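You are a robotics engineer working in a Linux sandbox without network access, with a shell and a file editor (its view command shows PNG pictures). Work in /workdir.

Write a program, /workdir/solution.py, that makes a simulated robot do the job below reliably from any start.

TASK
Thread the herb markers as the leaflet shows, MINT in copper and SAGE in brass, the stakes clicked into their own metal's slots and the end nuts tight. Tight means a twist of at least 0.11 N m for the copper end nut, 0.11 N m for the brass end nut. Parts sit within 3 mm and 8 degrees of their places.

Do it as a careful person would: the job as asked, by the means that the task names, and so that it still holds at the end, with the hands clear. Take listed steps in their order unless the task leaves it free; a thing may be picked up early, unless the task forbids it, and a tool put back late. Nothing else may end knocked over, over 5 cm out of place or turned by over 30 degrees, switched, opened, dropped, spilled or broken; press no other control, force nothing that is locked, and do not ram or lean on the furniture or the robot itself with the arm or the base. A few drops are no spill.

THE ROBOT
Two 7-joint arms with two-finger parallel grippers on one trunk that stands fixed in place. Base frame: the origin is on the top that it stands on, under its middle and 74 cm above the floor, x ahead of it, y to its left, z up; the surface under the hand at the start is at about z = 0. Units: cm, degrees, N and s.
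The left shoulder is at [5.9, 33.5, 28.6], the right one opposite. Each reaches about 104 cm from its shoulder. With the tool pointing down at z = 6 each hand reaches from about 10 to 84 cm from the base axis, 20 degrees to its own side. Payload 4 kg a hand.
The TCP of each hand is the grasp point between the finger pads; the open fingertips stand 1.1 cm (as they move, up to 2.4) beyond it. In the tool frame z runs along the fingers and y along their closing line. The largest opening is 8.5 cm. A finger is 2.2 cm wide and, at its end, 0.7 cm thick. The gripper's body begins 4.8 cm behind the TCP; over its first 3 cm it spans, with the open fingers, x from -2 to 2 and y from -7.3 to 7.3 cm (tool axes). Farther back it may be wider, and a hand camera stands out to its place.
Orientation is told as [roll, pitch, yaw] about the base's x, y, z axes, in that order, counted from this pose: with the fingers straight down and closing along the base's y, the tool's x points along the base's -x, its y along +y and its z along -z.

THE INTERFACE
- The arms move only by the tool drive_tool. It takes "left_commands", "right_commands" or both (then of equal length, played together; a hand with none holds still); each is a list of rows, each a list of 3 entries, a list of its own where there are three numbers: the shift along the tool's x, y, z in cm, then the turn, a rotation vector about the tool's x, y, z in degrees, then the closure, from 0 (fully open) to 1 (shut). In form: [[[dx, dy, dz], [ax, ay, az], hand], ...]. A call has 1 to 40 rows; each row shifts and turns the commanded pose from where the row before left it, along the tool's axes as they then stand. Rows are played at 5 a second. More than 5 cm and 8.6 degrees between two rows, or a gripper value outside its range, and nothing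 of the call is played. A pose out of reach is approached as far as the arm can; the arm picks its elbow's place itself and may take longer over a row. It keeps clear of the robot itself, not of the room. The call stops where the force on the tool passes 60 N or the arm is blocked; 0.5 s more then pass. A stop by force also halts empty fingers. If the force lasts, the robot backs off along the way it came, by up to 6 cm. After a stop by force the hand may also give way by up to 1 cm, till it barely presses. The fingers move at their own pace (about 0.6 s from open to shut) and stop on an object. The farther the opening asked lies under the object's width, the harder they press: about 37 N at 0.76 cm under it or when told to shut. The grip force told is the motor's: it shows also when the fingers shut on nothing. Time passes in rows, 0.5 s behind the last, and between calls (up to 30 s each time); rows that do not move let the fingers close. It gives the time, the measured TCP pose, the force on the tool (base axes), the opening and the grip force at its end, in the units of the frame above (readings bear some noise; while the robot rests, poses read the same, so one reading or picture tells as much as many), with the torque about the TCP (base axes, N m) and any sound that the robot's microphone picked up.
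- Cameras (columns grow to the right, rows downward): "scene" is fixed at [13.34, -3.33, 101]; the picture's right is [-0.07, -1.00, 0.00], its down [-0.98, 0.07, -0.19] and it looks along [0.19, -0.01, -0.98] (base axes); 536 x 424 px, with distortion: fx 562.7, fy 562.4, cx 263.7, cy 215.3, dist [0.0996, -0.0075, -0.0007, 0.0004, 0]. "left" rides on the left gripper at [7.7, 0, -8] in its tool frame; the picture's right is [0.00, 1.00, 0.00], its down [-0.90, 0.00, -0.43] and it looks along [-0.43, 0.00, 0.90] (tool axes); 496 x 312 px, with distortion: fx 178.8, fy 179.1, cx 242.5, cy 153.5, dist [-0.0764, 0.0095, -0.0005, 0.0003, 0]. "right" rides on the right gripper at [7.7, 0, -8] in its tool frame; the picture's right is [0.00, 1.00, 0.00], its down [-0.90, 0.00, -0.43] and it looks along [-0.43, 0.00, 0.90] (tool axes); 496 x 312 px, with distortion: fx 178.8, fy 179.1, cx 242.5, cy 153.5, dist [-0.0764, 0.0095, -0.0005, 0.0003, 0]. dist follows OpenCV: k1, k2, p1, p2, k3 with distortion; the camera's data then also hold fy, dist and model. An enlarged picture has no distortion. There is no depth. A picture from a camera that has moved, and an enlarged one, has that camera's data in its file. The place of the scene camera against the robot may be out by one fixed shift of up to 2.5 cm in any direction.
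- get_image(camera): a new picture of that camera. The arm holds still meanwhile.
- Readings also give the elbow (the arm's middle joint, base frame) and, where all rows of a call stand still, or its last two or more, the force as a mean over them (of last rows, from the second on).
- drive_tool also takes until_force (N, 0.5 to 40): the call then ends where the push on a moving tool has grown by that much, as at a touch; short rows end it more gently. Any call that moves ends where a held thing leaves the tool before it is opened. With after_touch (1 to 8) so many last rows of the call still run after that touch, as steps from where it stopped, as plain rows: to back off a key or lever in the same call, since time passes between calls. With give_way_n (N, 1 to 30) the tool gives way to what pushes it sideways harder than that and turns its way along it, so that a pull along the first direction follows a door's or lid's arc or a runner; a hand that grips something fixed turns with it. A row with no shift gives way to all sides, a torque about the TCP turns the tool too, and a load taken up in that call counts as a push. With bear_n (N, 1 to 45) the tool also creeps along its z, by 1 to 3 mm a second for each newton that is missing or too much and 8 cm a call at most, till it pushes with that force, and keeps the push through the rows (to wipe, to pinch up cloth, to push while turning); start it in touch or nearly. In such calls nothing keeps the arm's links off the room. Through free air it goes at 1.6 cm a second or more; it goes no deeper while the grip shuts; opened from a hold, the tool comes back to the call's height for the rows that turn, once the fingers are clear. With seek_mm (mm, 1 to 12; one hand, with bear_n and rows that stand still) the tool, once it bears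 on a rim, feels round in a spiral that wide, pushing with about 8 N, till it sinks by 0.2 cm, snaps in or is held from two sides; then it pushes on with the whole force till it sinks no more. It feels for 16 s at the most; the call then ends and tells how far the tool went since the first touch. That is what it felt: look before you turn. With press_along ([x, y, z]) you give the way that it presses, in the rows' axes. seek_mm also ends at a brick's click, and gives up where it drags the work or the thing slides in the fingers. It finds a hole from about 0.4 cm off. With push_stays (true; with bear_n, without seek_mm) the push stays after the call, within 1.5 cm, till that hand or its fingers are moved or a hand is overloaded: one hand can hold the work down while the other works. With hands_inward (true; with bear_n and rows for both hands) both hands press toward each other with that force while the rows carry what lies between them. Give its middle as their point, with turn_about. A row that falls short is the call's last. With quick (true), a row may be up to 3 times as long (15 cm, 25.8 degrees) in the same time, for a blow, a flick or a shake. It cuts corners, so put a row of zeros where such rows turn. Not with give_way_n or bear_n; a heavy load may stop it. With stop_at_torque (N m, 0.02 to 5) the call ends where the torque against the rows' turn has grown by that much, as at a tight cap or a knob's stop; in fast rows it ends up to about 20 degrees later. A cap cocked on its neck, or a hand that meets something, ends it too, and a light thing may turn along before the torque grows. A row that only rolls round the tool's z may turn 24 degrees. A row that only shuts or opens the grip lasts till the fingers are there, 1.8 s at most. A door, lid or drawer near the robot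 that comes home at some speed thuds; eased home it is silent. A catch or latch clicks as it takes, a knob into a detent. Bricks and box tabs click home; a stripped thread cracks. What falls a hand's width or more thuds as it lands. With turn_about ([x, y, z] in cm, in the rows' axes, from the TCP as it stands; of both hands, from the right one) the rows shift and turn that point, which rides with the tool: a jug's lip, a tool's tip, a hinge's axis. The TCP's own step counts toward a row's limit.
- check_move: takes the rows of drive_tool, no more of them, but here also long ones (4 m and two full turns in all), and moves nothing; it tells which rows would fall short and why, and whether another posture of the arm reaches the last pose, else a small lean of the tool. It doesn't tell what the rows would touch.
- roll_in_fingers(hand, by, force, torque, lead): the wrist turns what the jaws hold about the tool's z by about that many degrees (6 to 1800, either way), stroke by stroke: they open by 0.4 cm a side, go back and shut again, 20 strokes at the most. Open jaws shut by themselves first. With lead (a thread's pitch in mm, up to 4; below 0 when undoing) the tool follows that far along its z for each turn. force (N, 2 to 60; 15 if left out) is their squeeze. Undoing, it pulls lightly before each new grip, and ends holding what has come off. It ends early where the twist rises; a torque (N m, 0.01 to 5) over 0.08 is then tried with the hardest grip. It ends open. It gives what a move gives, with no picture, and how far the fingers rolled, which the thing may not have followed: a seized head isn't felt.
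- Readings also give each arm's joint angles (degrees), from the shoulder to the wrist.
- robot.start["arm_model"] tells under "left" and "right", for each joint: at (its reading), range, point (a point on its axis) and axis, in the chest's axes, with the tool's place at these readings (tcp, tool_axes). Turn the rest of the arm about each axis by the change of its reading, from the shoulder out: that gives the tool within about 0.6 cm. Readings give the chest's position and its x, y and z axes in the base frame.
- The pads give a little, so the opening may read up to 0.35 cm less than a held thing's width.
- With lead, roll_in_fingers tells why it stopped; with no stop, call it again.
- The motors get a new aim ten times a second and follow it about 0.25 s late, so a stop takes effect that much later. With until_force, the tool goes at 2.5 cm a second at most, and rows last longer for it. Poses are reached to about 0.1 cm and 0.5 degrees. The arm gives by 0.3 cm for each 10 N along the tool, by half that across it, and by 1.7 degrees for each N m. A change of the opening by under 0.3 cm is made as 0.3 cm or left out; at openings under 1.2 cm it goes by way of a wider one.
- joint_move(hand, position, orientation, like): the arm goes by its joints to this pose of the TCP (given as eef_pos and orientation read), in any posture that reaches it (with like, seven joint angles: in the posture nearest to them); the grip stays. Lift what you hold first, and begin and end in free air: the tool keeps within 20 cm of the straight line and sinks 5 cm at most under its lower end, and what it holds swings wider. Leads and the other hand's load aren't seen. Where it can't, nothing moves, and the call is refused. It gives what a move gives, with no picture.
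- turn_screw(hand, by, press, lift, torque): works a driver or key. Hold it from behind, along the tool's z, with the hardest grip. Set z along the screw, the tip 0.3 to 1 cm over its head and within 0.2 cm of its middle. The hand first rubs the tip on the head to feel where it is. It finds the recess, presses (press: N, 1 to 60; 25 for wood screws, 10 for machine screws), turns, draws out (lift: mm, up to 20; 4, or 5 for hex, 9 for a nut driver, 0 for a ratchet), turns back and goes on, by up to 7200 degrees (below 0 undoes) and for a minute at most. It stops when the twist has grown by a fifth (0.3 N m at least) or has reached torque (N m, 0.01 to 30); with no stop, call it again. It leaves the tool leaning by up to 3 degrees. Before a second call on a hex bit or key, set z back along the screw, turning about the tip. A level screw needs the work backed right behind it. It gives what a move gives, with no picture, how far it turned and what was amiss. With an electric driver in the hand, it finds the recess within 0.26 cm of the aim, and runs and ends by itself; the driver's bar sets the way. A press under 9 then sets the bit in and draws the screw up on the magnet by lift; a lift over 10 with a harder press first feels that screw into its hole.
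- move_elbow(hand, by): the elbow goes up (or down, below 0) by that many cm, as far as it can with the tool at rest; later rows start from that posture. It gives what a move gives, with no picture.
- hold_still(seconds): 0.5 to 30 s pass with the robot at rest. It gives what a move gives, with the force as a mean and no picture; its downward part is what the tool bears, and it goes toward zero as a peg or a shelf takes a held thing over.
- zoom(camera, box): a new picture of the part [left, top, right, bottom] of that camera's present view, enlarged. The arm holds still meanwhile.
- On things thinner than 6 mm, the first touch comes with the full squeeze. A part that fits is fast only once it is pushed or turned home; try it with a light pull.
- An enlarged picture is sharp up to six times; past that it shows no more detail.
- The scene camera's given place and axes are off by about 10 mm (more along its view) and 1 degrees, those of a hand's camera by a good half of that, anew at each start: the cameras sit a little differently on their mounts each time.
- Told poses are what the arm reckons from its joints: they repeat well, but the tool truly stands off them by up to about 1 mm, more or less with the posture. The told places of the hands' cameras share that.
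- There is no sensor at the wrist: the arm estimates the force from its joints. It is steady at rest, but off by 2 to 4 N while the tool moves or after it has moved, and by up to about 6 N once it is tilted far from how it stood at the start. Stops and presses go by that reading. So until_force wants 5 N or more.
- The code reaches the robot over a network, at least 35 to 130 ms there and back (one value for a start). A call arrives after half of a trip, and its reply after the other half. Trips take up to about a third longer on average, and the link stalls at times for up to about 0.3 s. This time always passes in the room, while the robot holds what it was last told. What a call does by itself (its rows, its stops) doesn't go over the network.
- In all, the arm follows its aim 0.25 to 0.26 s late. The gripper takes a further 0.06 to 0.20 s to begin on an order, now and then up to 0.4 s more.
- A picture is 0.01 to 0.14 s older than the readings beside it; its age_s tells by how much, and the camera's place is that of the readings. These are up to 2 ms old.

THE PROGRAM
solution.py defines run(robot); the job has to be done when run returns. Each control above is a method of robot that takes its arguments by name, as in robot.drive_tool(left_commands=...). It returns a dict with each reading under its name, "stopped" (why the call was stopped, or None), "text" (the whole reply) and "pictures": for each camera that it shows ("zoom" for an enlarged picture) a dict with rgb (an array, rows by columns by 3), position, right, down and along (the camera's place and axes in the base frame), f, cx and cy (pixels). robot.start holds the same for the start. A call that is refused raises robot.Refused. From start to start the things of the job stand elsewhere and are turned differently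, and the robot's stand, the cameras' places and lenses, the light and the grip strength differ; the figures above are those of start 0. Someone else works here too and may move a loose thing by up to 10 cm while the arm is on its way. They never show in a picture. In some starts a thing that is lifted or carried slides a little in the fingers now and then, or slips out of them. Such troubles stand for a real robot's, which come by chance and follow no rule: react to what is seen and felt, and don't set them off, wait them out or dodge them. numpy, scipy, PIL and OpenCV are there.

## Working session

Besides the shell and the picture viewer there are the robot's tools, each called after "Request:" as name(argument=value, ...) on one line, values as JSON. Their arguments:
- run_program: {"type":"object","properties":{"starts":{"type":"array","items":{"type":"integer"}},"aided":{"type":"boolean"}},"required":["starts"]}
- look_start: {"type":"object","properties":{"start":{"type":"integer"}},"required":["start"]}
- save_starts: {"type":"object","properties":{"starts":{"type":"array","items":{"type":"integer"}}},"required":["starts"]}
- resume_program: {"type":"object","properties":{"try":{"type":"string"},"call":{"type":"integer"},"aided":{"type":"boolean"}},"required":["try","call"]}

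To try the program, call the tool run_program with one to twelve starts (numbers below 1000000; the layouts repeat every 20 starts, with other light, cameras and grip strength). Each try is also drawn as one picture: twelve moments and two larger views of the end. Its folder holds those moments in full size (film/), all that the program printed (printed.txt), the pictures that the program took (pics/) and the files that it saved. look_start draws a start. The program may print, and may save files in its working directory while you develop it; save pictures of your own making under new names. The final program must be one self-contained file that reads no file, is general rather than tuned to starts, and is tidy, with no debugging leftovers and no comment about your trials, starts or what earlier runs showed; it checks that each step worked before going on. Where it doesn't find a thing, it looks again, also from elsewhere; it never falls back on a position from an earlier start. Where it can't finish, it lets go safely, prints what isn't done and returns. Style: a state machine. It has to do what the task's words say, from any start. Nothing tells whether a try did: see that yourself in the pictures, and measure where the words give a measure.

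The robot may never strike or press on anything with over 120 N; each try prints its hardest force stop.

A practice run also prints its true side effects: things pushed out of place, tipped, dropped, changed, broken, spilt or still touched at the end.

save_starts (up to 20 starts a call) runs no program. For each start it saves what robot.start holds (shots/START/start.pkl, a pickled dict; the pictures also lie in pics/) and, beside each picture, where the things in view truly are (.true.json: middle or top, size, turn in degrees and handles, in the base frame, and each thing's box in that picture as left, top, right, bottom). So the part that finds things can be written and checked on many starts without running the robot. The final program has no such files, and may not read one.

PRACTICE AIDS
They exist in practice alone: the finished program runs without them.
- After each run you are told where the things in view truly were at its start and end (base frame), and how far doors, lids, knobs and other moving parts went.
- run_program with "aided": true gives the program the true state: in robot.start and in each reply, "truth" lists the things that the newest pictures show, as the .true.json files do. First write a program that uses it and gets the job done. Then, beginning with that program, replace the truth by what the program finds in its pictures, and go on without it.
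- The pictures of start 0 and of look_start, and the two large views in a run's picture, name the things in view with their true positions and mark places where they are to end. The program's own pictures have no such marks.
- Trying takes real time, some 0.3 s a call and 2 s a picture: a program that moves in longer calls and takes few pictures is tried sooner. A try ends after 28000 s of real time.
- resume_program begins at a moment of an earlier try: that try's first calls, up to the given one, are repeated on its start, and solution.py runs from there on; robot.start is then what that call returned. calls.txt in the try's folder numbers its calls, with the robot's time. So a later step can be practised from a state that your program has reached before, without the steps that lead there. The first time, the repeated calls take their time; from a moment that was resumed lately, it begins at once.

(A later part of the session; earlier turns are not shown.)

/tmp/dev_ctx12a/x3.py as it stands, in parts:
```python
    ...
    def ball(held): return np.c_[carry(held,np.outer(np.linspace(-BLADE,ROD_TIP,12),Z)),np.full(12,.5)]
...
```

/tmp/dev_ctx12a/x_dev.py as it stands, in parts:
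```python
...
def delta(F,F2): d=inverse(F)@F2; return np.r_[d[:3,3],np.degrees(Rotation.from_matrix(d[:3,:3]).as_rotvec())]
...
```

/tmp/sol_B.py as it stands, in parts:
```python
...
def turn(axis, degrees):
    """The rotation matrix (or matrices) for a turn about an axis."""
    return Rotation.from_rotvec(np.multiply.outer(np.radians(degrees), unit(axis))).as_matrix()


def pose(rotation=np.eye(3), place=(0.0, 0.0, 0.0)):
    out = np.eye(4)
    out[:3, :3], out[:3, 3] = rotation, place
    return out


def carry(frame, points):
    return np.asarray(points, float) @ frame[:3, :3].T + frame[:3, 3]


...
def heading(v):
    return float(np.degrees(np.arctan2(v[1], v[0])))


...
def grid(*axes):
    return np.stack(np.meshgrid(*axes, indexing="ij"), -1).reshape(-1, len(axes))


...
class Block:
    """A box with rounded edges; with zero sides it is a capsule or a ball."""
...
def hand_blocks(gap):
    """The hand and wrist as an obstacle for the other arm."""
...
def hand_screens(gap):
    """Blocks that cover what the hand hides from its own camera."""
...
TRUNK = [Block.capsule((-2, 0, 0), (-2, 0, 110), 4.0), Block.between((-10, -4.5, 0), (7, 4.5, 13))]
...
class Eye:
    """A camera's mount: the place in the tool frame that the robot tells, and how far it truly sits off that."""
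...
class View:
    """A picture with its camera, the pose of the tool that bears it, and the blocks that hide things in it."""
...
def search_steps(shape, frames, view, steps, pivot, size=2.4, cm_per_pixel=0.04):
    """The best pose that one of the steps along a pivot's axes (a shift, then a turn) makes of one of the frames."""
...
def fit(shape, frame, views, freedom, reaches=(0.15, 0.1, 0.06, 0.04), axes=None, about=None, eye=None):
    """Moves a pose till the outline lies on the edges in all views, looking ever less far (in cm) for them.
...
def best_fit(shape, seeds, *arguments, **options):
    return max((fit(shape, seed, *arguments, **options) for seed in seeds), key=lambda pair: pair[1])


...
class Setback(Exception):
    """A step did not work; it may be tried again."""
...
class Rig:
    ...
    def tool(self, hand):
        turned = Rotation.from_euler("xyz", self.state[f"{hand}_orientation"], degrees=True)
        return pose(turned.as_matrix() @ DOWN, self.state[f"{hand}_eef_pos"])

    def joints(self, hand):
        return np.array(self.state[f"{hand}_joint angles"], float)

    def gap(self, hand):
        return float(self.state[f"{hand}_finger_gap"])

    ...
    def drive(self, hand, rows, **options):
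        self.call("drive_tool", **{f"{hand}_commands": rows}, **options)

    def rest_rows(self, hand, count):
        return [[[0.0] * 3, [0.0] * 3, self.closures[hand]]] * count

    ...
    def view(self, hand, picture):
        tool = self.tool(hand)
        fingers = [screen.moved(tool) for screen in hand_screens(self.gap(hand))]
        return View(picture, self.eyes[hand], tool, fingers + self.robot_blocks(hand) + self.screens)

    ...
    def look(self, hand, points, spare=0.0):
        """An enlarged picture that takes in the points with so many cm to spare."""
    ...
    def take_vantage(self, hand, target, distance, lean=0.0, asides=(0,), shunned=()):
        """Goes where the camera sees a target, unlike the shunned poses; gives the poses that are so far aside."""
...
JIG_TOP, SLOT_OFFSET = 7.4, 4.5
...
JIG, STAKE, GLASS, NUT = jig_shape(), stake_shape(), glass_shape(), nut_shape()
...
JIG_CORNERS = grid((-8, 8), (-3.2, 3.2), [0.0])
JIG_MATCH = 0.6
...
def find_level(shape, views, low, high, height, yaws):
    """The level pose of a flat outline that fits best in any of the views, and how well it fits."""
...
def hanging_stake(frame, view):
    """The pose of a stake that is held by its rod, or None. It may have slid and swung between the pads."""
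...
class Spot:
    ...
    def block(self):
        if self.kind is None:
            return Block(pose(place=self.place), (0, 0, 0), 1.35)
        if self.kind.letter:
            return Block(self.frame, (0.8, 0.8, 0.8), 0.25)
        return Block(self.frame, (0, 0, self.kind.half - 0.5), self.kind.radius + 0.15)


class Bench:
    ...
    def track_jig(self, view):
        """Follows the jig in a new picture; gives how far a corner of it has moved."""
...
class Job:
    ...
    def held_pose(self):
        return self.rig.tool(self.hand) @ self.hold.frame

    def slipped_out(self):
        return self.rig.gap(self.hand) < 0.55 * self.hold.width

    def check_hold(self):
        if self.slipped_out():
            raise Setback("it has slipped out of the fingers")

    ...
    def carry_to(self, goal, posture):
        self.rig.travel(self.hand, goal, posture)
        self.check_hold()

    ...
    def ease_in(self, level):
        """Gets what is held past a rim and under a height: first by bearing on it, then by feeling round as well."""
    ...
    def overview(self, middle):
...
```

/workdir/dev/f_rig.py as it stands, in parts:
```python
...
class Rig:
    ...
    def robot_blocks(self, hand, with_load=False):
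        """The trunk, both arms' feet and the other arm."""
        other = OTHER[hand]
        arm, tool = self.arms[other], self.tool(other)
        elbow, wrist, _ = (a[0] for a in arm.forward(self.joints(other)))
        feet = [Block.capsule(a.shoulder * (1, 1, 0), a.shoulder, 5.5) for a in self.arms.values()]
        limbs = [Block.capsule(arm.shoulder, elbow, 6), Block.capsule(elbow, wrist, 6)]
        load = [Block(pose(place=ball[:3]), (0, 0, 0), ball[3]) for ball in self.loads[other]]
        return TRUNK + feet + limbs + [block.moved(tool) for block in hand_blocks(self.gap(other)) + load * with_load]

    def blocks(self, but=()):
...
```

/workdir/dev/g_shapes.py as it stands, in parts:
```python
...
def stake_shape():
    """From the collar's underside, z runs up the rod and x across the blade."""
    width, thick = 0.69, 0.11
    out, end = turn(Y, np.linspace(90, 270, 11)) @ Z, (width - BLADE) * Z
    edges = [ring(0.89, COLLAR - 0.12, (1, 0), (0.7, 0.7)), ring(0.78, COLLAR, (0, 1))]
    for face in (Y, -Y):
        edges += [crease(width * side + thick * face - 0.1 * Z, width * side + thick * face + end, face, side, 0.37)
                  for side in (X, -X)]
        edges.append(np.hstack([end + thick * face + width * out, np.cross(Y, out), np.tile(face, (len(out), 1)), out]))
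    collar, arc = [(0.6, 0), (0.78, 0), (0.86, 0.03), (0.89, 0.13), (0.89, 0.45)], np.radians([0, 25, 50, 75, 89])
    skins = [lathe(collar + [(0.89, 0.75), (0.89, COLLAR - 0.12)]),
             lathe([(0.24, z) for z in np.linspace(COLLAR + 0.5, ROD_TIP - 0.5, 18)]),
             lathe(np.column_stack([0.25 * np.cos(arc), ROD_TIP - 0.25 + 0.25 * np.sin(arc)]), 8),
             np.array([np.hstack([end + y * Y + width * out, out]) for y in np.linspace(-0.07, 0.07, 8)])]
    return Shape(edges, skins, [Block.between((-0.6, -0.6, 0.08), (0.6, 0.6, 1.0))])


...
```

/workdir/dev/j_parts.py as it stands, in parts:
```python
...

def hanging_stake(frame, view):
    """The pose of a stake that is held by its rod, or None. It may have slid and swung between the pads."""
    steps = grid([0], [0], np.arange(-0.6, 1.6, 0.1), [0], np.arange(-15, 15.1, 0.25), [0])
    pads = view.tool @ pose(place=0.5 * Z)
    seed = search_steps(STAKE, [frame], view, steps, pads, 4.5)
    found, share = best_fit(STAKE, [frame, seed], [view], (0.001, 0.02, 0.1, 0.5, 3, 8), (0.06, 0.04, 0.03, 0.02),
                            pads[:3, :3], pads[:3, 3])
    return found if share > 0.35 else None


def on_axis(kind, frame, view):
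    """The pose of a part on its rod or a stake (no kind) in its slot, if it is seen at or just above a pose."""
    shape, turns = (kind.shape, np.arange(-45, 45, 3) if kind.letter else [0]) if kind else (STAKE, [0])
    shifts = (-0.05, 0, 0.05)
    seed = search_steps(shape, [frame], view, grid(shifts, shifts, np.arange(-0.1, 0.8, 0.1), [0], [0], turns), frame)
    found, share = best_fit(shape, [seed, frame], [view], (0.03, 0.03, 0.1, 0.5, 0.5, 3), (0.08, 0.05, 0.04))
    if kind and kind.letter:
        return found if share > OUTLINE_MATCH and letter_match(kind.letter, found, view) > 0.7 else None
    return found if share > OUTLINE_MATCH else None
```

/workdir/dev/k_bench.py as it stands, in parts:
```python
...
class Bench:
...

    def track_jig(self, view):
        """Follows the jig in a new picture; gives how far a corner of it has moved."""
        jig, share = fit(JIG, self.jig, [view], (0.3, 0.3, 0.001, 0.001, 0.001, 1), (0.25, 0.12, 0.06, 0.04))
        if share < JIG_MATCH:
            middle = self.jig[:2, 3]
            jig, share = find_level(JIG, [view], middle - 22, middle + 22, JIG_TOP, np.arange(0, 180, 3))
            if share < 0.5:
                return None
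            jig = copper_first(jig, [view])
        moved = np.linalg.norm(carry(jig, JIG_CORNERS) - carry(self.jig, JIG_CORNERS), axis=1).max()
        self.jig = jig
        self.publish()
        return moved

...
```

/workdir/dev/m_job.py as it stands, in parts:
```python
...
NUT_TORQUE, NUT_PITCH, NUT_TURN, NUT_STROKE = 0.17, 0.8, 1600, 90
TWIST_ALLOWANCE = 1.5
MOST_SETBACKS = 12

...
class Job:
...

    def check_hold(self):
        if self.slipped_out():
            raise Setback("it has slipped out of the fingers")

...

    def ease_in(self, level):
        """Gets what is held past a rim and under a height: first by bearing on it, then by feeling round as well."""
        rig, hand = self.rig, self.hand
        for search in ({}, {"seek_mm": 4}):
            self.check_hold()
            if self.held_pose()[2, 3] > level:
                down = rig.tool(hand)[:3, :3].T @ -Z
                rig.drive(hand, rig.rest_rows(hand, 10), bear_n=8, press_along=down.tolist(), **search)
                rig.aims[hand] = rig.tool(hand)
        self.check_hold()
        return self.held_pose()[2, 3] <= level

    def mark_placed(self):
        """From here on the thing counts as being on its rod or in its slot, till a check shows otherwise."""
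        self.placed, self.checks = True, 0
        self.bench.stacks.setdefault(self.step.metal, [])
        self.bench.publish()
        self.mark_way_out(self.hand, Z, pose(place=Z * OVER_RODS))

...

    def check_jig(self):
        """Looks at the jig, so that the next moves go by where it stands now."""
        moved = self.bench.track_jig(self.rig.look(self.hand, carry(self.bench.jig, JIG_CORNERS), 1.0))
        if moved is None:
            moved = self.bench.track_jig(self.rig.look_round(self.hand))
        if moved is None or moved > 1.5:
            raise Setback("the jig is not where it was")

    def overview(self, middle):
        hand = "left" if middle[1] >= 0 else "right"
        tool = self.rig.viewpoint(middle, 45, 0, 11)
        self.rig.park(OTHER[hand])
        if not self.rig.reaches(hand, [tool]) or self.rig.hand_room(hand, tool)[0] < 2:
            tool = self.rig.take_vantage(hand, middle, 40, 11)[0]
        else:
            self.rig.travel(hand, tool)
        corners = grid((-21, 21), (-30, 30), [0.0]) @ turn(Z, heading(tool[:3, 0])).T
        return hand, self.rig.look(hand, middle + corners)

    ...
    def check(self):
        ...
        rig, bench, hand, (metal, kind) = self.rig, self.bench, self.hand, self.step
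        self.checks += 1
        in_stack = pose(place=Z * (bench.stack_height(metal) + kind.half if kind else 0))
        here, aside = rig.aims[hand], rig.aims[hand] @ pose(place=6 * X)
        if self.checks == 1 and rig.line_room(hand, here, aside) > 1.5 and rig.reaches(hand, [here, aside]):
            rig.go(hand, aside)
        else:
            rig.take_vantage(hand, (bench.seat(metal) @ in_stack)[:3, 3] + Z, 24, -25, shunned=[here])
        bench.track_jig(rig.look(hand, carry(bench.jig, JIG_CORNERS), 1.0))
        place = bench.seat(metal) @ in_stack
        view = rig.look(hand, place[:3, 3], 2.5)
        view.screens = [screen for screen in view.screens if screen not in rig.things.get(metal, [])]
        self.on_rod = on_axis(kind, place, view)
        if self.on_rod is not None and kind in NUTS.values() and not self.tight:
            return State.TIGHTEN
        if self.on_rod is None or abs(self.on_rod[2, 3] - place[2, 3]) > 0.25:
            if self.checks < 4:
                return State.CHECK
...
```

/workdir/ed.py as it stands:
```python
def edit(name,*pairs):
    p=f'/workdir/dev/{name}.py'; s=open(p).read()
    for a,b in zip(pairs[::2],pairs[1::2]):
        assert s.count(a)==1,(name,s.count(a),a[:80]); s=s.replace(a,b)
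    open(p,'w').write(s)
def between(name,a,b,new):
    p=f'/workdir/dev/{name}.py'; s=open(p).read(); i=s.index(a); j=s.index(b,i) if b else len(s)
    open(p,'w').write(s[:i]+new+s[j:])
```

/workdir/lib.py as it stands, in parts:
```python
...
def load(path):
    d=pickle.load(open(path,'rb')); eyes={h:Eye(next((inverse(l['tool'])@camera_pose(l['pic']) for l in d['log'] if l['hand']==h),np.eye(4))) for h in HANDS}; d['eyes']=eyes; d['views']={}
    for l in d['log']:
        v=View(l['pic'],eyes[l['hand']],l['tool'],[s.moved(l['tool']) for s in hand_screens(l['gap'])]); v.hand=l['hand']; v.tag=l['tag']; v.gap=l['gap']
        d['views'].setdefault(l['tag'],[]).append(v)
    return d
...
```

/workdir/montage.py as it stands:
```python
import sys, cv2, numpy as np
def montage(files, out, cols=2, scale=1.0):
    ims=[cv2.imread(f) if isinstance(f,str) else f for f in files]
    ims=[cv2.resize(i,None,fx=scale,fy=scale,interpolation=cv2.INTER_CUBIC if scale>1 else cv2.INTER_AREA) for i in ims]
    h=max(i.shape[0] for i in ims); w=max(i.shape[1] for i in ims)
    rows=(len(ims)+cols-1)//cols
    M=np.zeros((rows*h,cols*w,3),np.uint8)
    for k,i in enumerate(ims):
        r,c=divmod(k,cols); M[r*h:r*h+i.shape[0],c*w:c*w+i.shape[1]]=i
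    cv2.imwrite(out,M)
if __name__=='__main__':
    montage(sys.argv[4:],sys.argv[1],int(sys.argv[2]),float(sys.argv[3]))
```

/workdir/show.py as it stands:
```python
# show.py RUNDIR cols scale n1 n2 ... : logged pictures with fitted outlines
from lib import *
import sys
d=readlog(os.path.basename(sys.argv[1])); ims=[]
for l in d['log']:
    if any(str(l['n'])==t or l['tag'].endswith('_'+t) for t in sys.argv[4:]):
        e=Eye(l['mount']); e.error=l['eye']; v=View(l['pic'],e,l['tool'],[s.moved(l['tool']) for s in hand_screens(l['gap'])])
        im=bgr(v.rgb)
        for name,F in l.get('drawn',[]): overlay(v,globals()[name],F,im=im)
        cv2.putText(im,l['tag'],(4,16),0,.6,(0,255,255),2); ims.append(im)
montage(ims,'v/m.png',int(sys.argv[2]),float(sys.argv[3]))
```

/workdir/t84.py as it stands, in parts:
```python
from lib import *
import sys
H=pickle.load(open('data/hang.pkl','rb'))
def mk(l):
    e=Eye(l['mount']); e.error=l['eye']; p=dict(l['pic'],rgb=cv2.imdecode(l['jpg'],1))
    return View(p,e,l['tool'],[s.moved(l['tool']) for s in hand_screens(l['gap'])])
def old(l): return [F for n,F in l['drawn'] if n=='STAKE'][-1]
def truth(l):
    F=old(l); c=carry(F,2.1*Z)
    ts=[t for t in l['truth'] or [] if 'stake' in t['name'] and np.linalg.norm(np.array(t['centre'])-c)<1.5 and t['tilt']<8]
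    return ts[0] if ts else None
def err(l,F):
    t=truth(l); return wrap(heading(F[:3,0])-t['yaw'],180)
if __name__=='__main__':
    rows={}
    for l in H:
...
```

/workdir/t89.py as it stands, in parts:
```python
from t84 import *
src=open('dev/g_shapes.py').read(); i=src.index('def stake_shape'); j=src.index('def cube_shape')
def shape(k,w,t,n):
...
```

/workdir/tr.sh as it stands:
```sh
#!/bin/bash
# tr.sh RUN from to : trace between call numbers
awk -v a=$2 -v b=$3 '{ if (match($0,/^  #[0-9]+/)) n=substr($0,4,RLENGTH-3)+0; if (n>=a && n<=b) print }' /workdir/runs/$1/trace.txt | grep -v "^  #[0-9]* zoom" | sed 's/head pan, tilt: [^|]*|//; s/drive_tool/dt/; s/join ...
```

```bash
cd /workdir; python3 - <<'E'
from ed import *
edit('g_shapes','width, thick = 0.69, 0.11','width, thick = 0.68, 0.12','np.linspace(90, 270, 11)','np.linspace(90, 270, 21)')
between('j_parts','def hanging_stake','def on_axis','''def hanging_stake(frame, view):
    """The pose of a stake that is held by its rod, or None. It may have slid, swung and rolled between the pads."""
    steps = grid([0], [0], np.arange(-0.6, 1.6, 0.1), [0], np.arange(-15, 15.1, 0.25), [0])
    pads = view.tool @ pose(place=0.5 * Z)
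    freedom, pivot = (0.001, 0.02, 0.1, 0.5, 3, 4), (pads[:3, :3], pads[:3, 3])
    seeds = [frame, search_steps(STAKE, [frame], view, steps, pads, 4.5)]
    swung = best_fit(STAKE, seeds, [view], freedom, (0.06, 0.04, 0.03, 0.02), *pivot)[0]
    seeds = [swung @ pose(turn(Z, spin)) for spin in range(-32, 33, 4)]
    found, share = best_fit(STAKE, seeds, [view], freedom, (0.04, 0.03, 0.02), *pivot)
    return found if share > 0.35 else None


''')
E
cat > t90.py <<'E'
from t84 import *
L=[l for l in H if truth(l)]
e=[];c=[]
for l in L:
    F=hanging_stake(old(l),mk(l)); e.append(err(l,F)); T=l['tool'][:3,:3].T
    c.append([T@(carry(G,2.1*Z)-truth(l)['centre']) for G in (old(l),F)])
print(np.percentile(np.abs(e),[50,75,90,95,100]),[(l['run'],l['n'],round(x)) for l,x in zip(L,e) if abs(x)>5]); print(np.mean(c,0),np.std(c,0))
rows={}
for l in H:
    if l['run'].startswith('035'):
        F=hanging_stake(old(l),mk(l)); rows.setdefault(l['run'],[]).append(f"{l['n']}:{delta(old(l),F)[5]:.0f}")
for k,v in rows.items(): print(k,*v)
E
python3 t90.py
```

```text
[ 0.72  1.34  2.16  2.84 10.9 ] [('020_start0', 98, 7), ('020_start0', 100, 5), ('020_start0', 146, -11), ('021_start8', 107, 5), ('028_start84', 109, -6)]
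[[0.01 0.02 0.01]
 [0.02 0.02 0.  ]] [[0.07 0.05 0.21]
 [0.07 0.05 0.21]]
035_start30 61:19 64:18 66:18 102:-10 105:-11 107:-9
035_start31 61:1 64:-1 66:-1 105:2 108:-1 110:1
035_start32 61:11 64:14 66:14 102:18 105:18 107:18 113:17 116:17 118:17 155:-1 158:0 160:1
035_start33 61:15 64:19 66:19 104:-8 107:-10 109:-10
035_start35 61:-1 64:-0 66:-0 73:17 76:18 78:18 113:0 117:-1 119:-1 156:-3 159:-1 161:0
035_start36 61:1 64:-1 66:-1 106:19 109:19 111:19
035_start37 61:14 64:16 66:19 111:-1 115:0 117:-0 124:-9 127:-10 129:-8
035_start38 61:-2 64:-3 66:-2 108:-11 111:-13 113:-13
035_start39 61:-2 64:-1 66:-2 106:-10 109:-11 111:-10
```

```bash
cd /workdir; ./tr.sh 035_start32 152 166 190 | grep -v "^    foot go"; echo ....; ./tr.sh 035_start32 458 482 230
```

```text
  #152 t=438 dt right  -> [ 27.47 -15.06  24.55] z[-0.35  0.74 -0.57] yaw 115 gap 3.56 F[-3.4 -1.6  1. ] 
  #153 t=439 dt right  -> [ 29.57 -19.51  27.95] z[-0.35  0.74 -0.57] yaw 115 gap 3.56 F[-3.5 -0.8  3.4] 
== INSERT after #153 t=439 : brass stake in its slot
  #154 t=442 jm right  -> [ 39.97 -40.01  32.02] z[-0. -0. -1.] yaw 120 gap 3.56 F[-2.4  1.4 -0.9] 
    hanging_stake: share 0.77 change [-0.05 -0.03  0.41 -0.27  0.54  0.55] foot moved [0.02 0.19 0.38]
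  #156 t=445 jm left  -> [35.69  8.5  22.86] z[-0.01 -0.   -1.  ] yaw 1 gap 0.49 F[ 2.7 -3.6  1.8] 
    track_jig: moved 0.07781549144957664 share 0.89 [31.25  8.44  7.4 ] z[0. 0. 1.] head -178.9
    hanging_stake: share 0.77 change [ 0.01  0.01  0.01  0.12 -0.08 -2.25] foot moved [-0.02 -0.02  0.01]
  #159 t=446 dt left  -> [35.69  8.48 20.51] z[-0.01 -0.   -1.  ] yaw 3 gap 0.49 F[ 1.5 -3.4  1.6] 
    hanging_stake: share 0.79 change [-0.   -0.01 -0.   -0.08  0.01  1.34] foot moved [ 0.    0.02 -0.  ]
  #161 t=447 dt left  -> [35.7   8.51 19.94] z[-0.01 -0.   -1.  ] yaw 2 gap 0.49 F[ 0.5 -2.8  4.3] 
  #162 t=449 dt left {'until_force': 6.0} -> [35.7   8.48 18.23] z[-0.01 -0.   -1.  ] yaw 2 gap 0.49 F[ 1.3 -2.9  2.9] 
    foot feel [-0.01  0.02 -1.15] off aim [-0.03 -0.05 -0.01] 0.22
== PRESS after #162 t=449 : brass stake in its slot
  #163 t=451 dt left {'until_force': 6.0} -> [35.72  8.46 15.78] z[-0.01 -0.   -1.  ] yaw 2 gap 0.49 F[ 0.8 -4.5  1.3] stopped in row 7 (left hand): the force on the tool changed by as much 
  #164 t=454 dt left {'bear_n': 8, 'press_along': [-0.01, 0.0, 1.0]} -> [35.66  8.5  14.4 ] z[-0.01 -0.   -1.  ] yaw 2 gap 0.49 F[ 1.4 -3.9  2.5] 
  #165 t=471 dt left {'bear_n': 8, 'press_along': [-0.01, 0.0, 1.0], 'seek_mm': 4} -> [35.23  8.12 13.42] z[ 0.01  0.   -1.  ] yaw 2 gap 0.49 F[ 5.7 -4.6  1.2] the left tool went since the f
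  #166 t=472 dt left  -> [35.23  8.12 13.42] z[ 0.01  0.   -1.  ] yaw 2 gap 0.49 F[ 5.4 -3.3  5.5] 
....
  #458 t=913 dt right  -> [14.51 -1.61 13.49] z[ 0.  0. -1.] yaw -135 gap 3.4 F[-4.1 -0.5  1.2] 
  #459 t=916 jm right  -> [21.88 -4.24  9.15] z[ 0.  0. -1.] yaw -180 gap 3.4 F[-3.8  1.9 -0.3] 
    follow: share 0.84 moved [-0.03  0.02  0.01] 0.2 
  #461 t=917 dt right  -> [21.8  -4.17  5.48] z[-0. -0. -1.] yaw -180 gap 3.4 F[-3.4  0.7  1.4] 
  #462 t=918 dt right {'until_force': 6.0} -> [21.88 -4.17  3.06] z[-0. -0. -1.] yaw -180 gap 3.4 F[-1.8  0.7  0.7] 
  #463 t=920 dt right  -> [21.88 -4.17  3.08] z[-0. -0. -1.] yaw -180 gap 1.8 F[-2.1  0.5  0.7] 
    in_fingers: agree 0.82 held [-0.    0.03  2.21] z[ 0. -0. -1.] change [-0.    0.03  0.  ] 0.0 
  #465 t=921 dt right  -> [21.87 -4.19 10.12] z[ 0. -0. -1.] yaw -180 gap 1.8 F[-2.1  0.8 -0.2] 
== THREAD after #465 t=921 : M bead on the copper stake
  #466 t=924 jm right  -> [26.06  2.26 30.04] z[ 0.04 -0.03 -1.  ] yaw 179 gap 1.8 F[-2.   0.9  0. ] 
  #467 t=926 jm right  -> [26.46  8.33 23.85] z[-0.   -0.01 -1.  ] yaw -179 gap 1.8 F[-1.2  0.1  2.9] 
    track_jig: moved 17.35075270898769 share 0.85 [30.98  7.99  7.4 ] z[0. 0. 1.] head -0.5
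  SETBACK the jig is not where it was
== RECOVER after #468 t=926 : M bead on the copper stake
== THREAD after #468 t=926 : M bead on the copper stake
  #469 t=928 jm right  -> [35.49  7.99 23.95] z[-0. -0. -1.] yaw -179 gap 1.8 F[-2.4 -0.7  1. ] 
    track_jig: moved 0.09766424711581463 share 0.78 [31.04  8.06  7.4 ] z[0. 0. 1.] head -0.5
    in_fingers: agree 0.82 held [-0.    0.03  2.21] z[ 0. -0. -1.] change [-0.  0.  0.] 0.0 
  #472 t=929 dt right  -> [35.51  8.02 22.08] z[-0. -0. -1.] yaw -179 gap 1.8 F[-1.3 -0.3  0.3] 
    foot go [-0.03 -0.03 11.57] off aim [-0.03 -0.03 -0.03] 0.15
  #473 t=930 dt right  -> [35.61  8.12 21.44] z[-0.  0. -1.] yaw -179 gap 1.8 F[-1.  -0.5  1.1] 
    foot go [ 0.06  0.07 10.93] off aim [ 0.04  0.04 -0.01] 0.31
  #474 t=932 dt right {'until_force': 6.0} -> [35.58  8.14 20.09] z[-0. -0. -1.] yaw -179 gap 1.8 F[-1.3 -0.5  3.3] stopped in row 9 (right hand): the force on the tool changed by as much as was asked
    foot feel [0.03 0.09 9.58] off aim [0. 0. 0.] 0.0
  #475 t=935 dt right {'bear_n': 8, 'press_along': [0.0, 0.0, 1.0]} -> [35.6   8.13 20.06] z[-0.  0. -1.] yaw -179 gap 1.8 F[-1.7 -1.1  7.8] 
  #476 t=948 dt right {'bear_n': 8, 'press_along': [0.0, 0.0, 1.0], 'seek_mm': 4} -> [36.45  8.12 20.14] z[-0.   -0.01 -1.  ] yaw -179 gap 1.8 F[-6.4 -4.8  6.6] the right tool went since the first touch: [0.89, -0.04, 0.09]
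  SETBACK the M bead did not find the rod
== RECOVER after #476 t=948 : M bead on the copper stake
  #477 t=949 dt right  -> [36.5   8.22 23.61] z[ 0.   -0.01 -1.  ] yaw -179 gap 1.8 F[-3.2  0.3 -0.5] 
== THREAD after #477 t=949 : M bead on the copper stake
  #478 t=950 jm right  -> [35.52  8.02 23.91] z[ 0.   -0.01 -1.  ] yaw -179 gap 1.8 F[-1.  -0.3  0.1] 
    track_jig: moved 18.686910795509572 share 0.76 [32.2   6.54  7.4 ] z[-0. -0.  1.] head -167.5
  SETBACK the jig is not where it was
== RECOVER after #479 t=950 : M bead on the copper stake
== THREAD after #479 t=950 : M bead on the copper stake
  #480 t=952 jm right  -> [27.82  5.6  23.91] z[ 0.  0. -1.] yaw -166 gap 1.8 F[-1.1 -1.7  1.2] 
    track_jig: moved 0.06651866496848993 share 0.81 [32.14  6.53  7.4 ] z[-0. -0.  1.] head -167.6
    in_fingers: agree 0.81 held [-0.01  0.04  2.22] z[ 0. -0. -1.] change [-0.    0.01  0.  ] 0.0 
```

```bash
cd /workdir; grep -B1 "track_jig" runs/035_start32/trace.txt | grep -v "^--" | paste - - | awk '{printf "%s mv %.2f sh %s %s %s %s; ", $1,$6,$8,$9,$10,$NF}' | cut -c1-2000; echo; ./tr.sh 035_start32 418 446 170 | grep -v "foot\|in_fingers"; python3 show.py runs/035_start32 3 0.9 425 426 428 429 468 479
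```

```text
#63 mv 0.10 sh 0.76 [31.3 8.4 -179.1; #76 mv 0.07 sh 0.85 [31.29 8.43 -178.9; #104 mv 0.04 sh 0.86 [31.32 8.41 -178.9; #115 mv 0.06 sh 0.87 [31.28 8.38 -179.0; #157 mv 0.08 sh 0.89 [31.25 8.44 -178.9; #171 mv 0.33 sh 0.62 [31.06 8.26 -179.3; #174 mv 0.17 sh 0.79 [31.05 8.17 -179.9; #191 mv 0.21 sh 0.83 [31.03 8.05 179.5; #200 mv 0.07 sh 0.85 [31. 8.1 179.4; #216 mv 0.02 sh 0.89 [31.02 8.11 179.4; #225 mv 0.06 sh 0.84 [31.06 8.09 179.5; #242 mv 0.18 sh 0.88 [31.07 8.2 180.0; #251 mv 0.07 sh 0.83 [31. 8.18 180.0; #268 mv 0.04 sh 0.84 [31.04 8.15 179.9; #277 mv 0.07 sh 0.85 [31.09 8.12 180.0; #294 mv 0.04 sh 0.88 [31.07 8.16 180.0; #303 mv 0.04 sh 0.78 [31.06 8.17 -179.8; #341 mv 0.16 sh 0.73 [31.08 8.1 179.6; #350 mv 0.03 sh 0.81 [31.1 8.09 179.5; #367 mv 0.10 sh 0.88 [31.11 8.14 179.9; #376 mv 0.01 sh 0.88 [31.1 8.14 179.9; #393 mv 0.07 sh 0.65 [31.09 8.19 -180.0; #402 mv 0.03 sh 0.80 [31.06 8.18 180.0; #419 mv 0.02 sh 0.85 [31.08 8.19 180.0; #428 mv 0.03 sh 0.88 [31.05 8.19 180.0; #431 mv 0.14 sh 0.92 [31. 8.26 179.7; #468 mv 17.35 sh 0.85 [30.98 7.99 -0.5; #470 mv 0.10 sh 0.78 [31.04 8.06 -0.5; #479 mv 18.69 sh 0.76 [32.2 6.54 -167.5; #481 mv 0.07 sh 0.81 [32.14 6.53 -167.6; #490 mv 0.03 sh 0.88 [32.14 6.5 -167.6; #506 mv 0.14 sh 0.89 [32.16 6.64 -167.6; #515 mv 0.27 sh 0.79 [32.01 6.43 -167.5; #520 mv 0.03 sh 0.80 [32.03 6.45 -167.4; #566 mv 0.10 sh 0.79 [32.08 6.41 -167.2; #582 mv 0.11 sh 0.88 [32.13 6.5 -167.2; #591 mv 0.13 sh 0.81 [32.07 6.4 -167.4; #596 mv 0.01 sh 0.81 [32.06 6.41 -167.4; #642 mv 0.09 sh 0.83 [32.06 6.38 -167.8; 

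  #418 t=844 jm left  -> [35.95  8.18 24.13] z[-0.17 -0.   -0.98] yaw 1 gap 1.8 F[ 1.8 -2.9  2.5] 
    track_jig: moved 0.01784932952393515 share 0.85 [31.08  8.19  7.4 ] z[0. 0. 1.] head 180.0
  #421 t=846 dt left  -> [36.    8.19 22.46] z[-0.17 -0.   -0.98] yaw 1 gap 1.8 F[ 0.6 -4.4  1.9] 
  #422 t=846 dt left  -> [35.89  8.18 21.71] z[-0.17 -0.01 -0.99] yaw 2 gap 1.8 F[ 1.9 -4.5  2.6] 
  #423 t=849 dt left {'until_force': 6.0} -> [35.97  8.16 19.96] z[-0.17 -0.01 -0.98] yaw 2 gap 1.8 F[ 1.4 -2.1  1.9] 
  #424 t=850 dt left {'until_force': 6.0} -> [35.91  8.14 18.82] z[-0.17 -0.01 -0.99] yaw 2 gap 1.8 F[ 0.9 -3.   5.3] 
  #425 t=851 dt left  -> [35.89  8.17 18.7 ] z[-0.17 -0.01 -0.98] yaw 2 gap 3.01 F[-0.8 -4.3  1.6] 
  #426 t=852 dt left  -> [35.88  8.15 24.33] z[-0.17 -0.01 -0.99] yaw 2 gap 3.01 F[ 2.4 -3.1  0. ] 
== CHECK after #426 t=852 : S bead on the brass stake
  #427 t=853 dt left  -> [29.95  8.04 25.27] z[-0.17 -0.01 -0.99] yaw 2 gap 3.01 F[ 2.9 -2.3  1. ] 
    track_jig: moved 0.0254534397371379 share 0.88 [31.05  8.19  7.4 ] z[0. 0. 1.] head 180.0
    on_axis: share 0.70 None
== CHECK after #429 t=853 : S bead on the brass stake
  #430 t=864 jm left  -> [38.33 10.92 32.45] z[-0.3 -0.3 -0.9] yaw -135 gap 3.01 F[-1.2 -1.   0.2] 
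    track_jig: moved 0.14012624234964036 share 0.92 [31.    8.26  7.4 ] z[0. 0. 1.] head 179.7
    on_axis: share 0.89 letter 0.87 off [ 0.01 -0.06  0.19  0.1  -0.17  2.05] 
== NEXT_STEP after #432 t=864 : M bead on the copper stake
== FIND_PART after #432 t=864 : M bead on the copper stake
  #433 t=868 jm left  -> [21.71 23.45 14.77] z[-0.26  0.   -0.97] yaw -180 gap 3.01 F[ 1.4 -3.9  1.4] 
  #435 t=870 dt left  -> [21.68 37.53 14.78] z[-0.26  0.   -0.97] yaw -180 gap 3.01 F[-1.  -5.5  2.4] 
    recognise: [21.88 30.48  1.7 ] floors [0.0, 0.8] -> M bead [22.03 30.68  1.26] z[-0.46 -0.02  0.89] head 36.2 level False 
  cpu 3.4
== FIND_PART after #436 t=870 : M bead on the copper stake
== PICK_PART after #436 t=870 : M bead on the copper stake
    plan_grasp: left cost 7.6 tool z[-0.15  0.51 -0.85] y[0.79 0.58 0.21] opening 3.4 held [-0.7   0.    2.21] z[ 0.71  0.   -0.71]
  #437 t=876 dt left  -> [21.68 37.48 14.77] z[-0.26  0.   -0.97] yaw -180 gap 3.4 F[-1.1 -5.4  2.4] 
  #438 t=883 jm left  -> [22.76 26.89  8.58] z[-0.15  0.51 -0.85] yaw -47 gap 3.4 F[ 1.1 -3.  -1.1] 
    follow: share 0.73 moved [ 0.13 -0.07  0.  ] -0.5 
  #440 t=884 dt left  -> [22.35 28.69  5.53] z[-0.14  0.51 -0.85] yaw -47 gap 3.4 F[ 1.4 -4.9  1.6] 
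  #441 t=886 dt left {'until_force': 6.0} -> [22.06 29.96  3.47] z[-0.14  0.51 -0.85] yaw -47 gap 3.4 F[ 0.9 -5.   1.5] 
  #442 t=887 dt left  -> [22.04 29.96  3.47] z[-0.14  0.51 -0.85] yaw -47 gap 1.84 F[ 1.  -4.3  1.8] 
  #444 t=888 dt left  -> [22.03 29.96 10.5 ] z[-0.14  0.51 -0.85] yaw -47 gap 1.84 F[ 1.6 -3.9 -1.7] 
== SET_DOWN after #444 t=888 : M bead on the copper stake
  #445 t=892 jm left  -> [ 7.58  6.76 21.18] z[-0.46  0.31 -0.83] yaw -27 gap 1.84 F[ 3.  -3.8  0. ] 
  #446 t=894 jm left  -> [22.92 -4.04 10.19] z[-0.64 -0.   -0.76] yaw 0 gap 1.84 F[-0.8 -2.2  2.6] 
```

View /workdir/v/m.png

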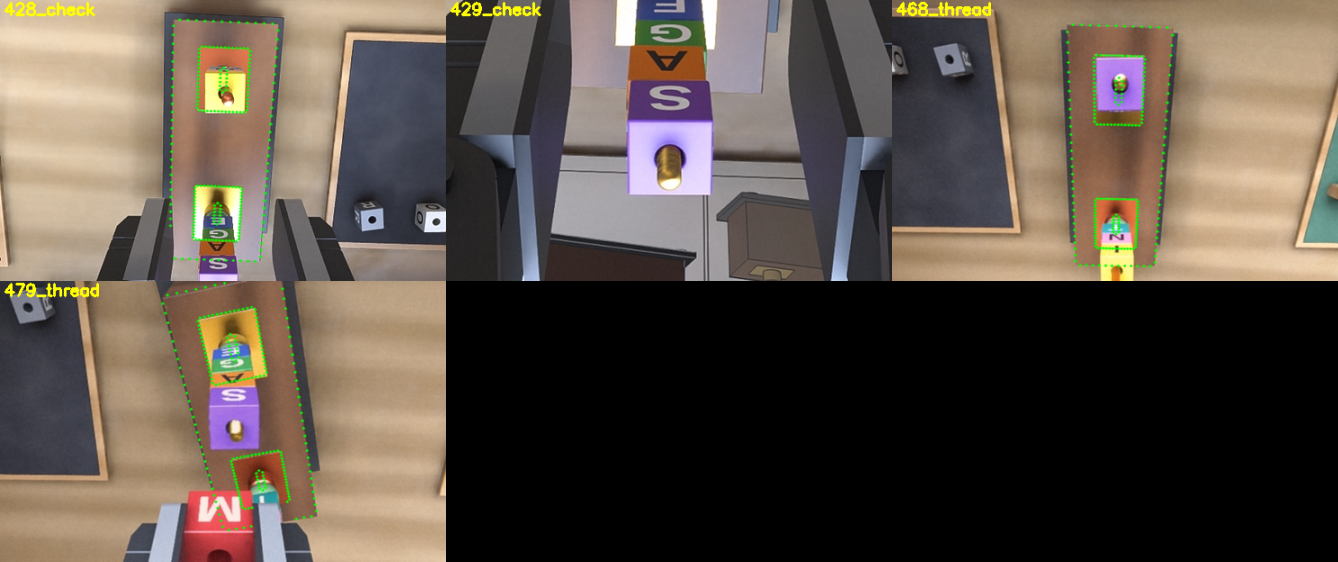

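```bash
cd /workdir; python3 - <<'E'
from ed import *
between('k_bench','    def track_jig(self, view):','        moved = np.linalg.norm(carry(jig, JIG_CORNERS)','''    def track_jig(self, view):
        """Follows the jig in a new picture; gives how far a corner of it has moved, or None if it is not seen."""
        seeds = [self.jig @ pose(place=shift) for shift in grid((0, -0.35, 0.35), (0, -0.35, 0.35), [0])]
        jig, share = best_fit(JIG, seeds, [view], (0.3, 0.3, 0.001, 0.001, 0.001, 1), (0.25, 0.12, 0.06, 0.04))
        if share < JIG_MATCH:
            middle, yaws = self.jig[:2, 3], heading(self.jig[:3, 0]) + np.arange(-90, 90, 3)
            jig, share = find_level(JIG, [view], middle - 22, middle + 22, JIG_TOP, yaws)
            if share < 0.5:
                return None
''')
edit('f_rig','''        load = [Block(pose(place=ball[:3]), (0, 0, 0), ball[3]) for ball in self.loads[other]]
        return TRUNK + feet + limbs + [block.moved(tool) for block in hand_blocks(self.gap(other)) + load * with_load]
''','''        gripper = [block.moved(tool) for block in hand_blocks(self.gap(other))]
        return TRUNK + feet + limbs + gripper + self.load_blocks(other) * with_load

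    def load_blocks(self, hand):
        return [Block(self.tool(hand) @ pose(place=ball[:3]), (0, 0, 0), ball[3]) for ball in self.loads[hand]]
''')
between('m_job','    def check_jig(self):','    def overview(self','''    def look_at_jig(self, spare=1.0):
        """Looks at the jig past what the hand holds; gives how far it has moved, or None if it is not seen."""
        view = self.rig.look(self.hand, carry(self.bench.jig, JIG_CORNERS), spare)
        view.screens += self.rig.load_blocks(self.hand)
        return self.bench.track_jig(view)

    def check_jig(self):
        """Looks at the jig, if need be from elsewhere, so that the next moves go by where it stands now."""
        rig, hand, moved = self.rig, self.hand, self.look_at_jig()
        if moved is None:
            moved = self.look_at_jig(12)
        if moved is None:
            here, posture = rig.aims[hand], rig.joints(hand)
            rig.take_vantage(hand, self.bench.jig[:3, 3], 30, shunned=[here])
            moved = self.look_at_jig(6)
            if moved is not None and moved <= JIG_LEEWAY:
                self.carry_to(here, posture)
        if moved is None or moved > JIG_LEEWAY:
            raise Setback("the jig is not where it was")

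''')
between('m_job','    def ease_in(self, level):','    def mark_placed','''    def ease_in(self, level):
        """Gets what is held past a rim and under a height by bearing on it and, where it sticks, by feeling round."""
        rig, hand, sticks = self.rig, self.hand, 0
        self.check_hold()
        while sticks < 2 and self.held_pose()[2, 3] > level:
            before, down = self.held_pose()[2, 3], rig.tool(hand)[:3, :3].T @ -Z
            search = {"seek_mm": 4} if sticks else {}
            rig.drive(hand, rig.rest_rows(hand, 10), bear_n=8, press_along=down.tolist(), **search)
            rig.aims[hand] = rig.tool(hand)
            self.check_hold()
            sticks = sticks + 1 if self.held_pose()[2, 3] > before - 0.3 else 0
        return self.held_pose()[2, 3] <= level

''')
edit('m_job','        bench.track_jig(rig.look(hand, carry(bench.jig, JIG_CORNERS), 1.0))\n','        self.look_at_jig()\n',
 'TWIST_ALLOWANCE = 1.5\n','TWIST_ALLOWANCE, JIG_LEEWAY = 1.5, 1.5\n',
 '''    def check_hold(self):
        if self.slipped_out():''','''    def check_hold(self):
        if self.hold and self.slipped_out():''')
E
grep -n "def stake_balls" -A5 dev/*.py
cat > t91.py <<'E'
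# jig tracking: one seed vs nine, on logged pictures
from lib import *
import sys,time
free,reach=(0.3, 0.3, 0.001, 0.001, 0.001, 1), (0.25, 0.12, 0.06, 0.04)
rows=[];t0=time.time()
for run in sys.argv[1:]:
    f=open(f'runs/{run}/stream.pkl','rb'); prev=None
    while True:
        try: l=pickle.load(f)
        except Exception: break
        Fs=[F for n,F in l.get('drawn',[]) if n=='JIG']
        if not Fs: continue
        if prev is not None:
            e=Eye(l['mount']); e.error=l['eye']; v=View(l['pic'],e,l['tool'],[s.moved(l['tool']) for s in hand_screens(l['gap'])]+[Block.between((x-1,-1,0),(x+1,1,8),prev) for x in(4.5,-4.5)]*(l['n']>200))
            if l['tag'].endswith('thread'): v.screens.append(Block(l['tool']@pose(place=2.2*Z),(0,0,0),1.3))
            a=fit(JIG,prev,[v],free,reach); b=best_fit(JIG,[prev@pose(place=s) for s in grid((0,-.35,.35),(0,-.35,.35),[0])],[v],free,reach)
            t=next((t for t in l['truth'] or [] if t['name']=='threading jig'),None)
            rows.append((run,l['n'],a[1],b[1],np.linalg.norm((a[0]-b[0])[:2,3]),*([np.linalg.norm(x[0][:2,3]-t['centre'][:2]) for x in(a,b)] if t else [np.nan]*2)))
        prev=Fs[-1]
A=np.array([r[2:] for r in rows]); print(len(A),(time.time()-t0)/len(A),np.percentile(A[:,0],[0,2,10,50]),np.percentile(A[:,1],[0,2,10,50]),np.nanpercentile(A[:,3:],[50,90,99,100],axis=0).T)
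for r in rows:
    if r[4]>.08: print(r[0],r[1],np.array(r[2:]))
E
python3 t91.py 035_start31 035_start32 035_start35 028_start8{1,3,4} 029_start10{0,2,4,6,7}
```

```text
dev/l_plan.py:49:def stake_balls(held):
dev/l_plan.py-50-    return np.column_stack([carry(held, np.linspace(*STAKE_ENDS, 14)), np.full(14, 0.7)])
dev/l_plan.py-51-
dev/l_plan.py-52-
dev/l_plan.py-53-def stake_landings(held):
dev/l_plan.py-54-    lowest = (LEANING_UPS @ stake_balls(held)[:, :3].T).min(axis=1)
439 0.10228908523611707 [0.13 0.7  0.77 0.87] [0.22 0.72 0.78 0.87] [[0.07 0.14 0.25 1.18]
 [0.07 0.14 0.26 1.11]]
035_start32 171 [0.54 0.8  0.11  nan  nan]
035_start32 468 [0.39 0.81 0.37  nan  nan]
035_start32 479 [0.15 0.22 0.44  nan  nan]
028_start81 598 [0.16 0.26 0.36 1.18 1.11]
028_start81 601 [0.13 0.22 0.62 1.18 0.61]
028_start83 427 [0.17 0.26 0.47 0.8  0.37]
029_start106 787 [0.7  0.87 0.23 0.14 0.09]
```

```bash
cd /workdir; cat > t92.py <<'E'
from t84 import *
import re
idx={(l['run'],l['n']):l for l in H}; rows=[]
for run in sorted({l['run'] for l in H}):
    if run<'022': continue
    L=open(f'runs/{run}/trace.txt').read().split('\n')
    for i,l in enumerate(L):
        if not l.startswith('== INSERT'): continue
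        z=None; feet=[]; out='direct'
        for m in L[i+1:]:
            if m.startswith('=='): break
            a=re.match(r'\s+#(\d+) zoom',m)
            if a: z=int(a[1])
            a=re.search(r'foot (go|feel) \[([^\]]*)\]',m)
            if a: feet.append(np.array(a[2].split(),float))
            if "'bear_n'" in m: out='seek' if 'seek_mm' in m else 'bear'
            if 'SETBACK' in m: out='FAIL'
        if len(feet)==3 and (run,z) in idx:
            l=idx[run,z]; F=hanging_stake(old(l),mk(l))
            if F is None: continue
            rows.append((abs(delta(old(l),F)[5]),run,z,feet[1],feet[2],out))
from collections import Counter
print('roll<4',Counter(r[5] for r in rows if r[0]<4),'roll>4',Counter(r[5] for r in rows if r[0]>=4))
for r in sorted(rows,key=lambda r:r[5]):
    if r[0]<4 and r[5]!='direct': print(f'{r[0]:.0f}',*r[1:])
d=np.array([r[4] for r in rows if r[0]<4 and r[5]=='direct']); print(np.abs(d[:,1]).round(2))
E
python3 t92.py
```

```text
roll<4 Counter({'direct': 22, 'FAIL': 2, 'seek': 1}) roll>4 Counter({'seek': 10, 'FAIL': 3, 'bear': 2, 'direct': 1})
0 035_start35 66 [-0.04  0.04  0.57] [-0.02  0.13  0.02] FAIL
0 035_start37 117 [0.03 0.01 0.59] [ 0.09  0.08 -0.09] FAIL
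1 029_start100 110 [0.01 0.08 0.54] [0.04 0.1  0.18] seek
[0.   0.02 0.01 0.05 0.01 0.08 0.   0.02 0.08 0.03 0.02 0.06 0.04 0.02 0.07 0.05 0.02 0.06 0.01 0.08 0.06 0.01]
```

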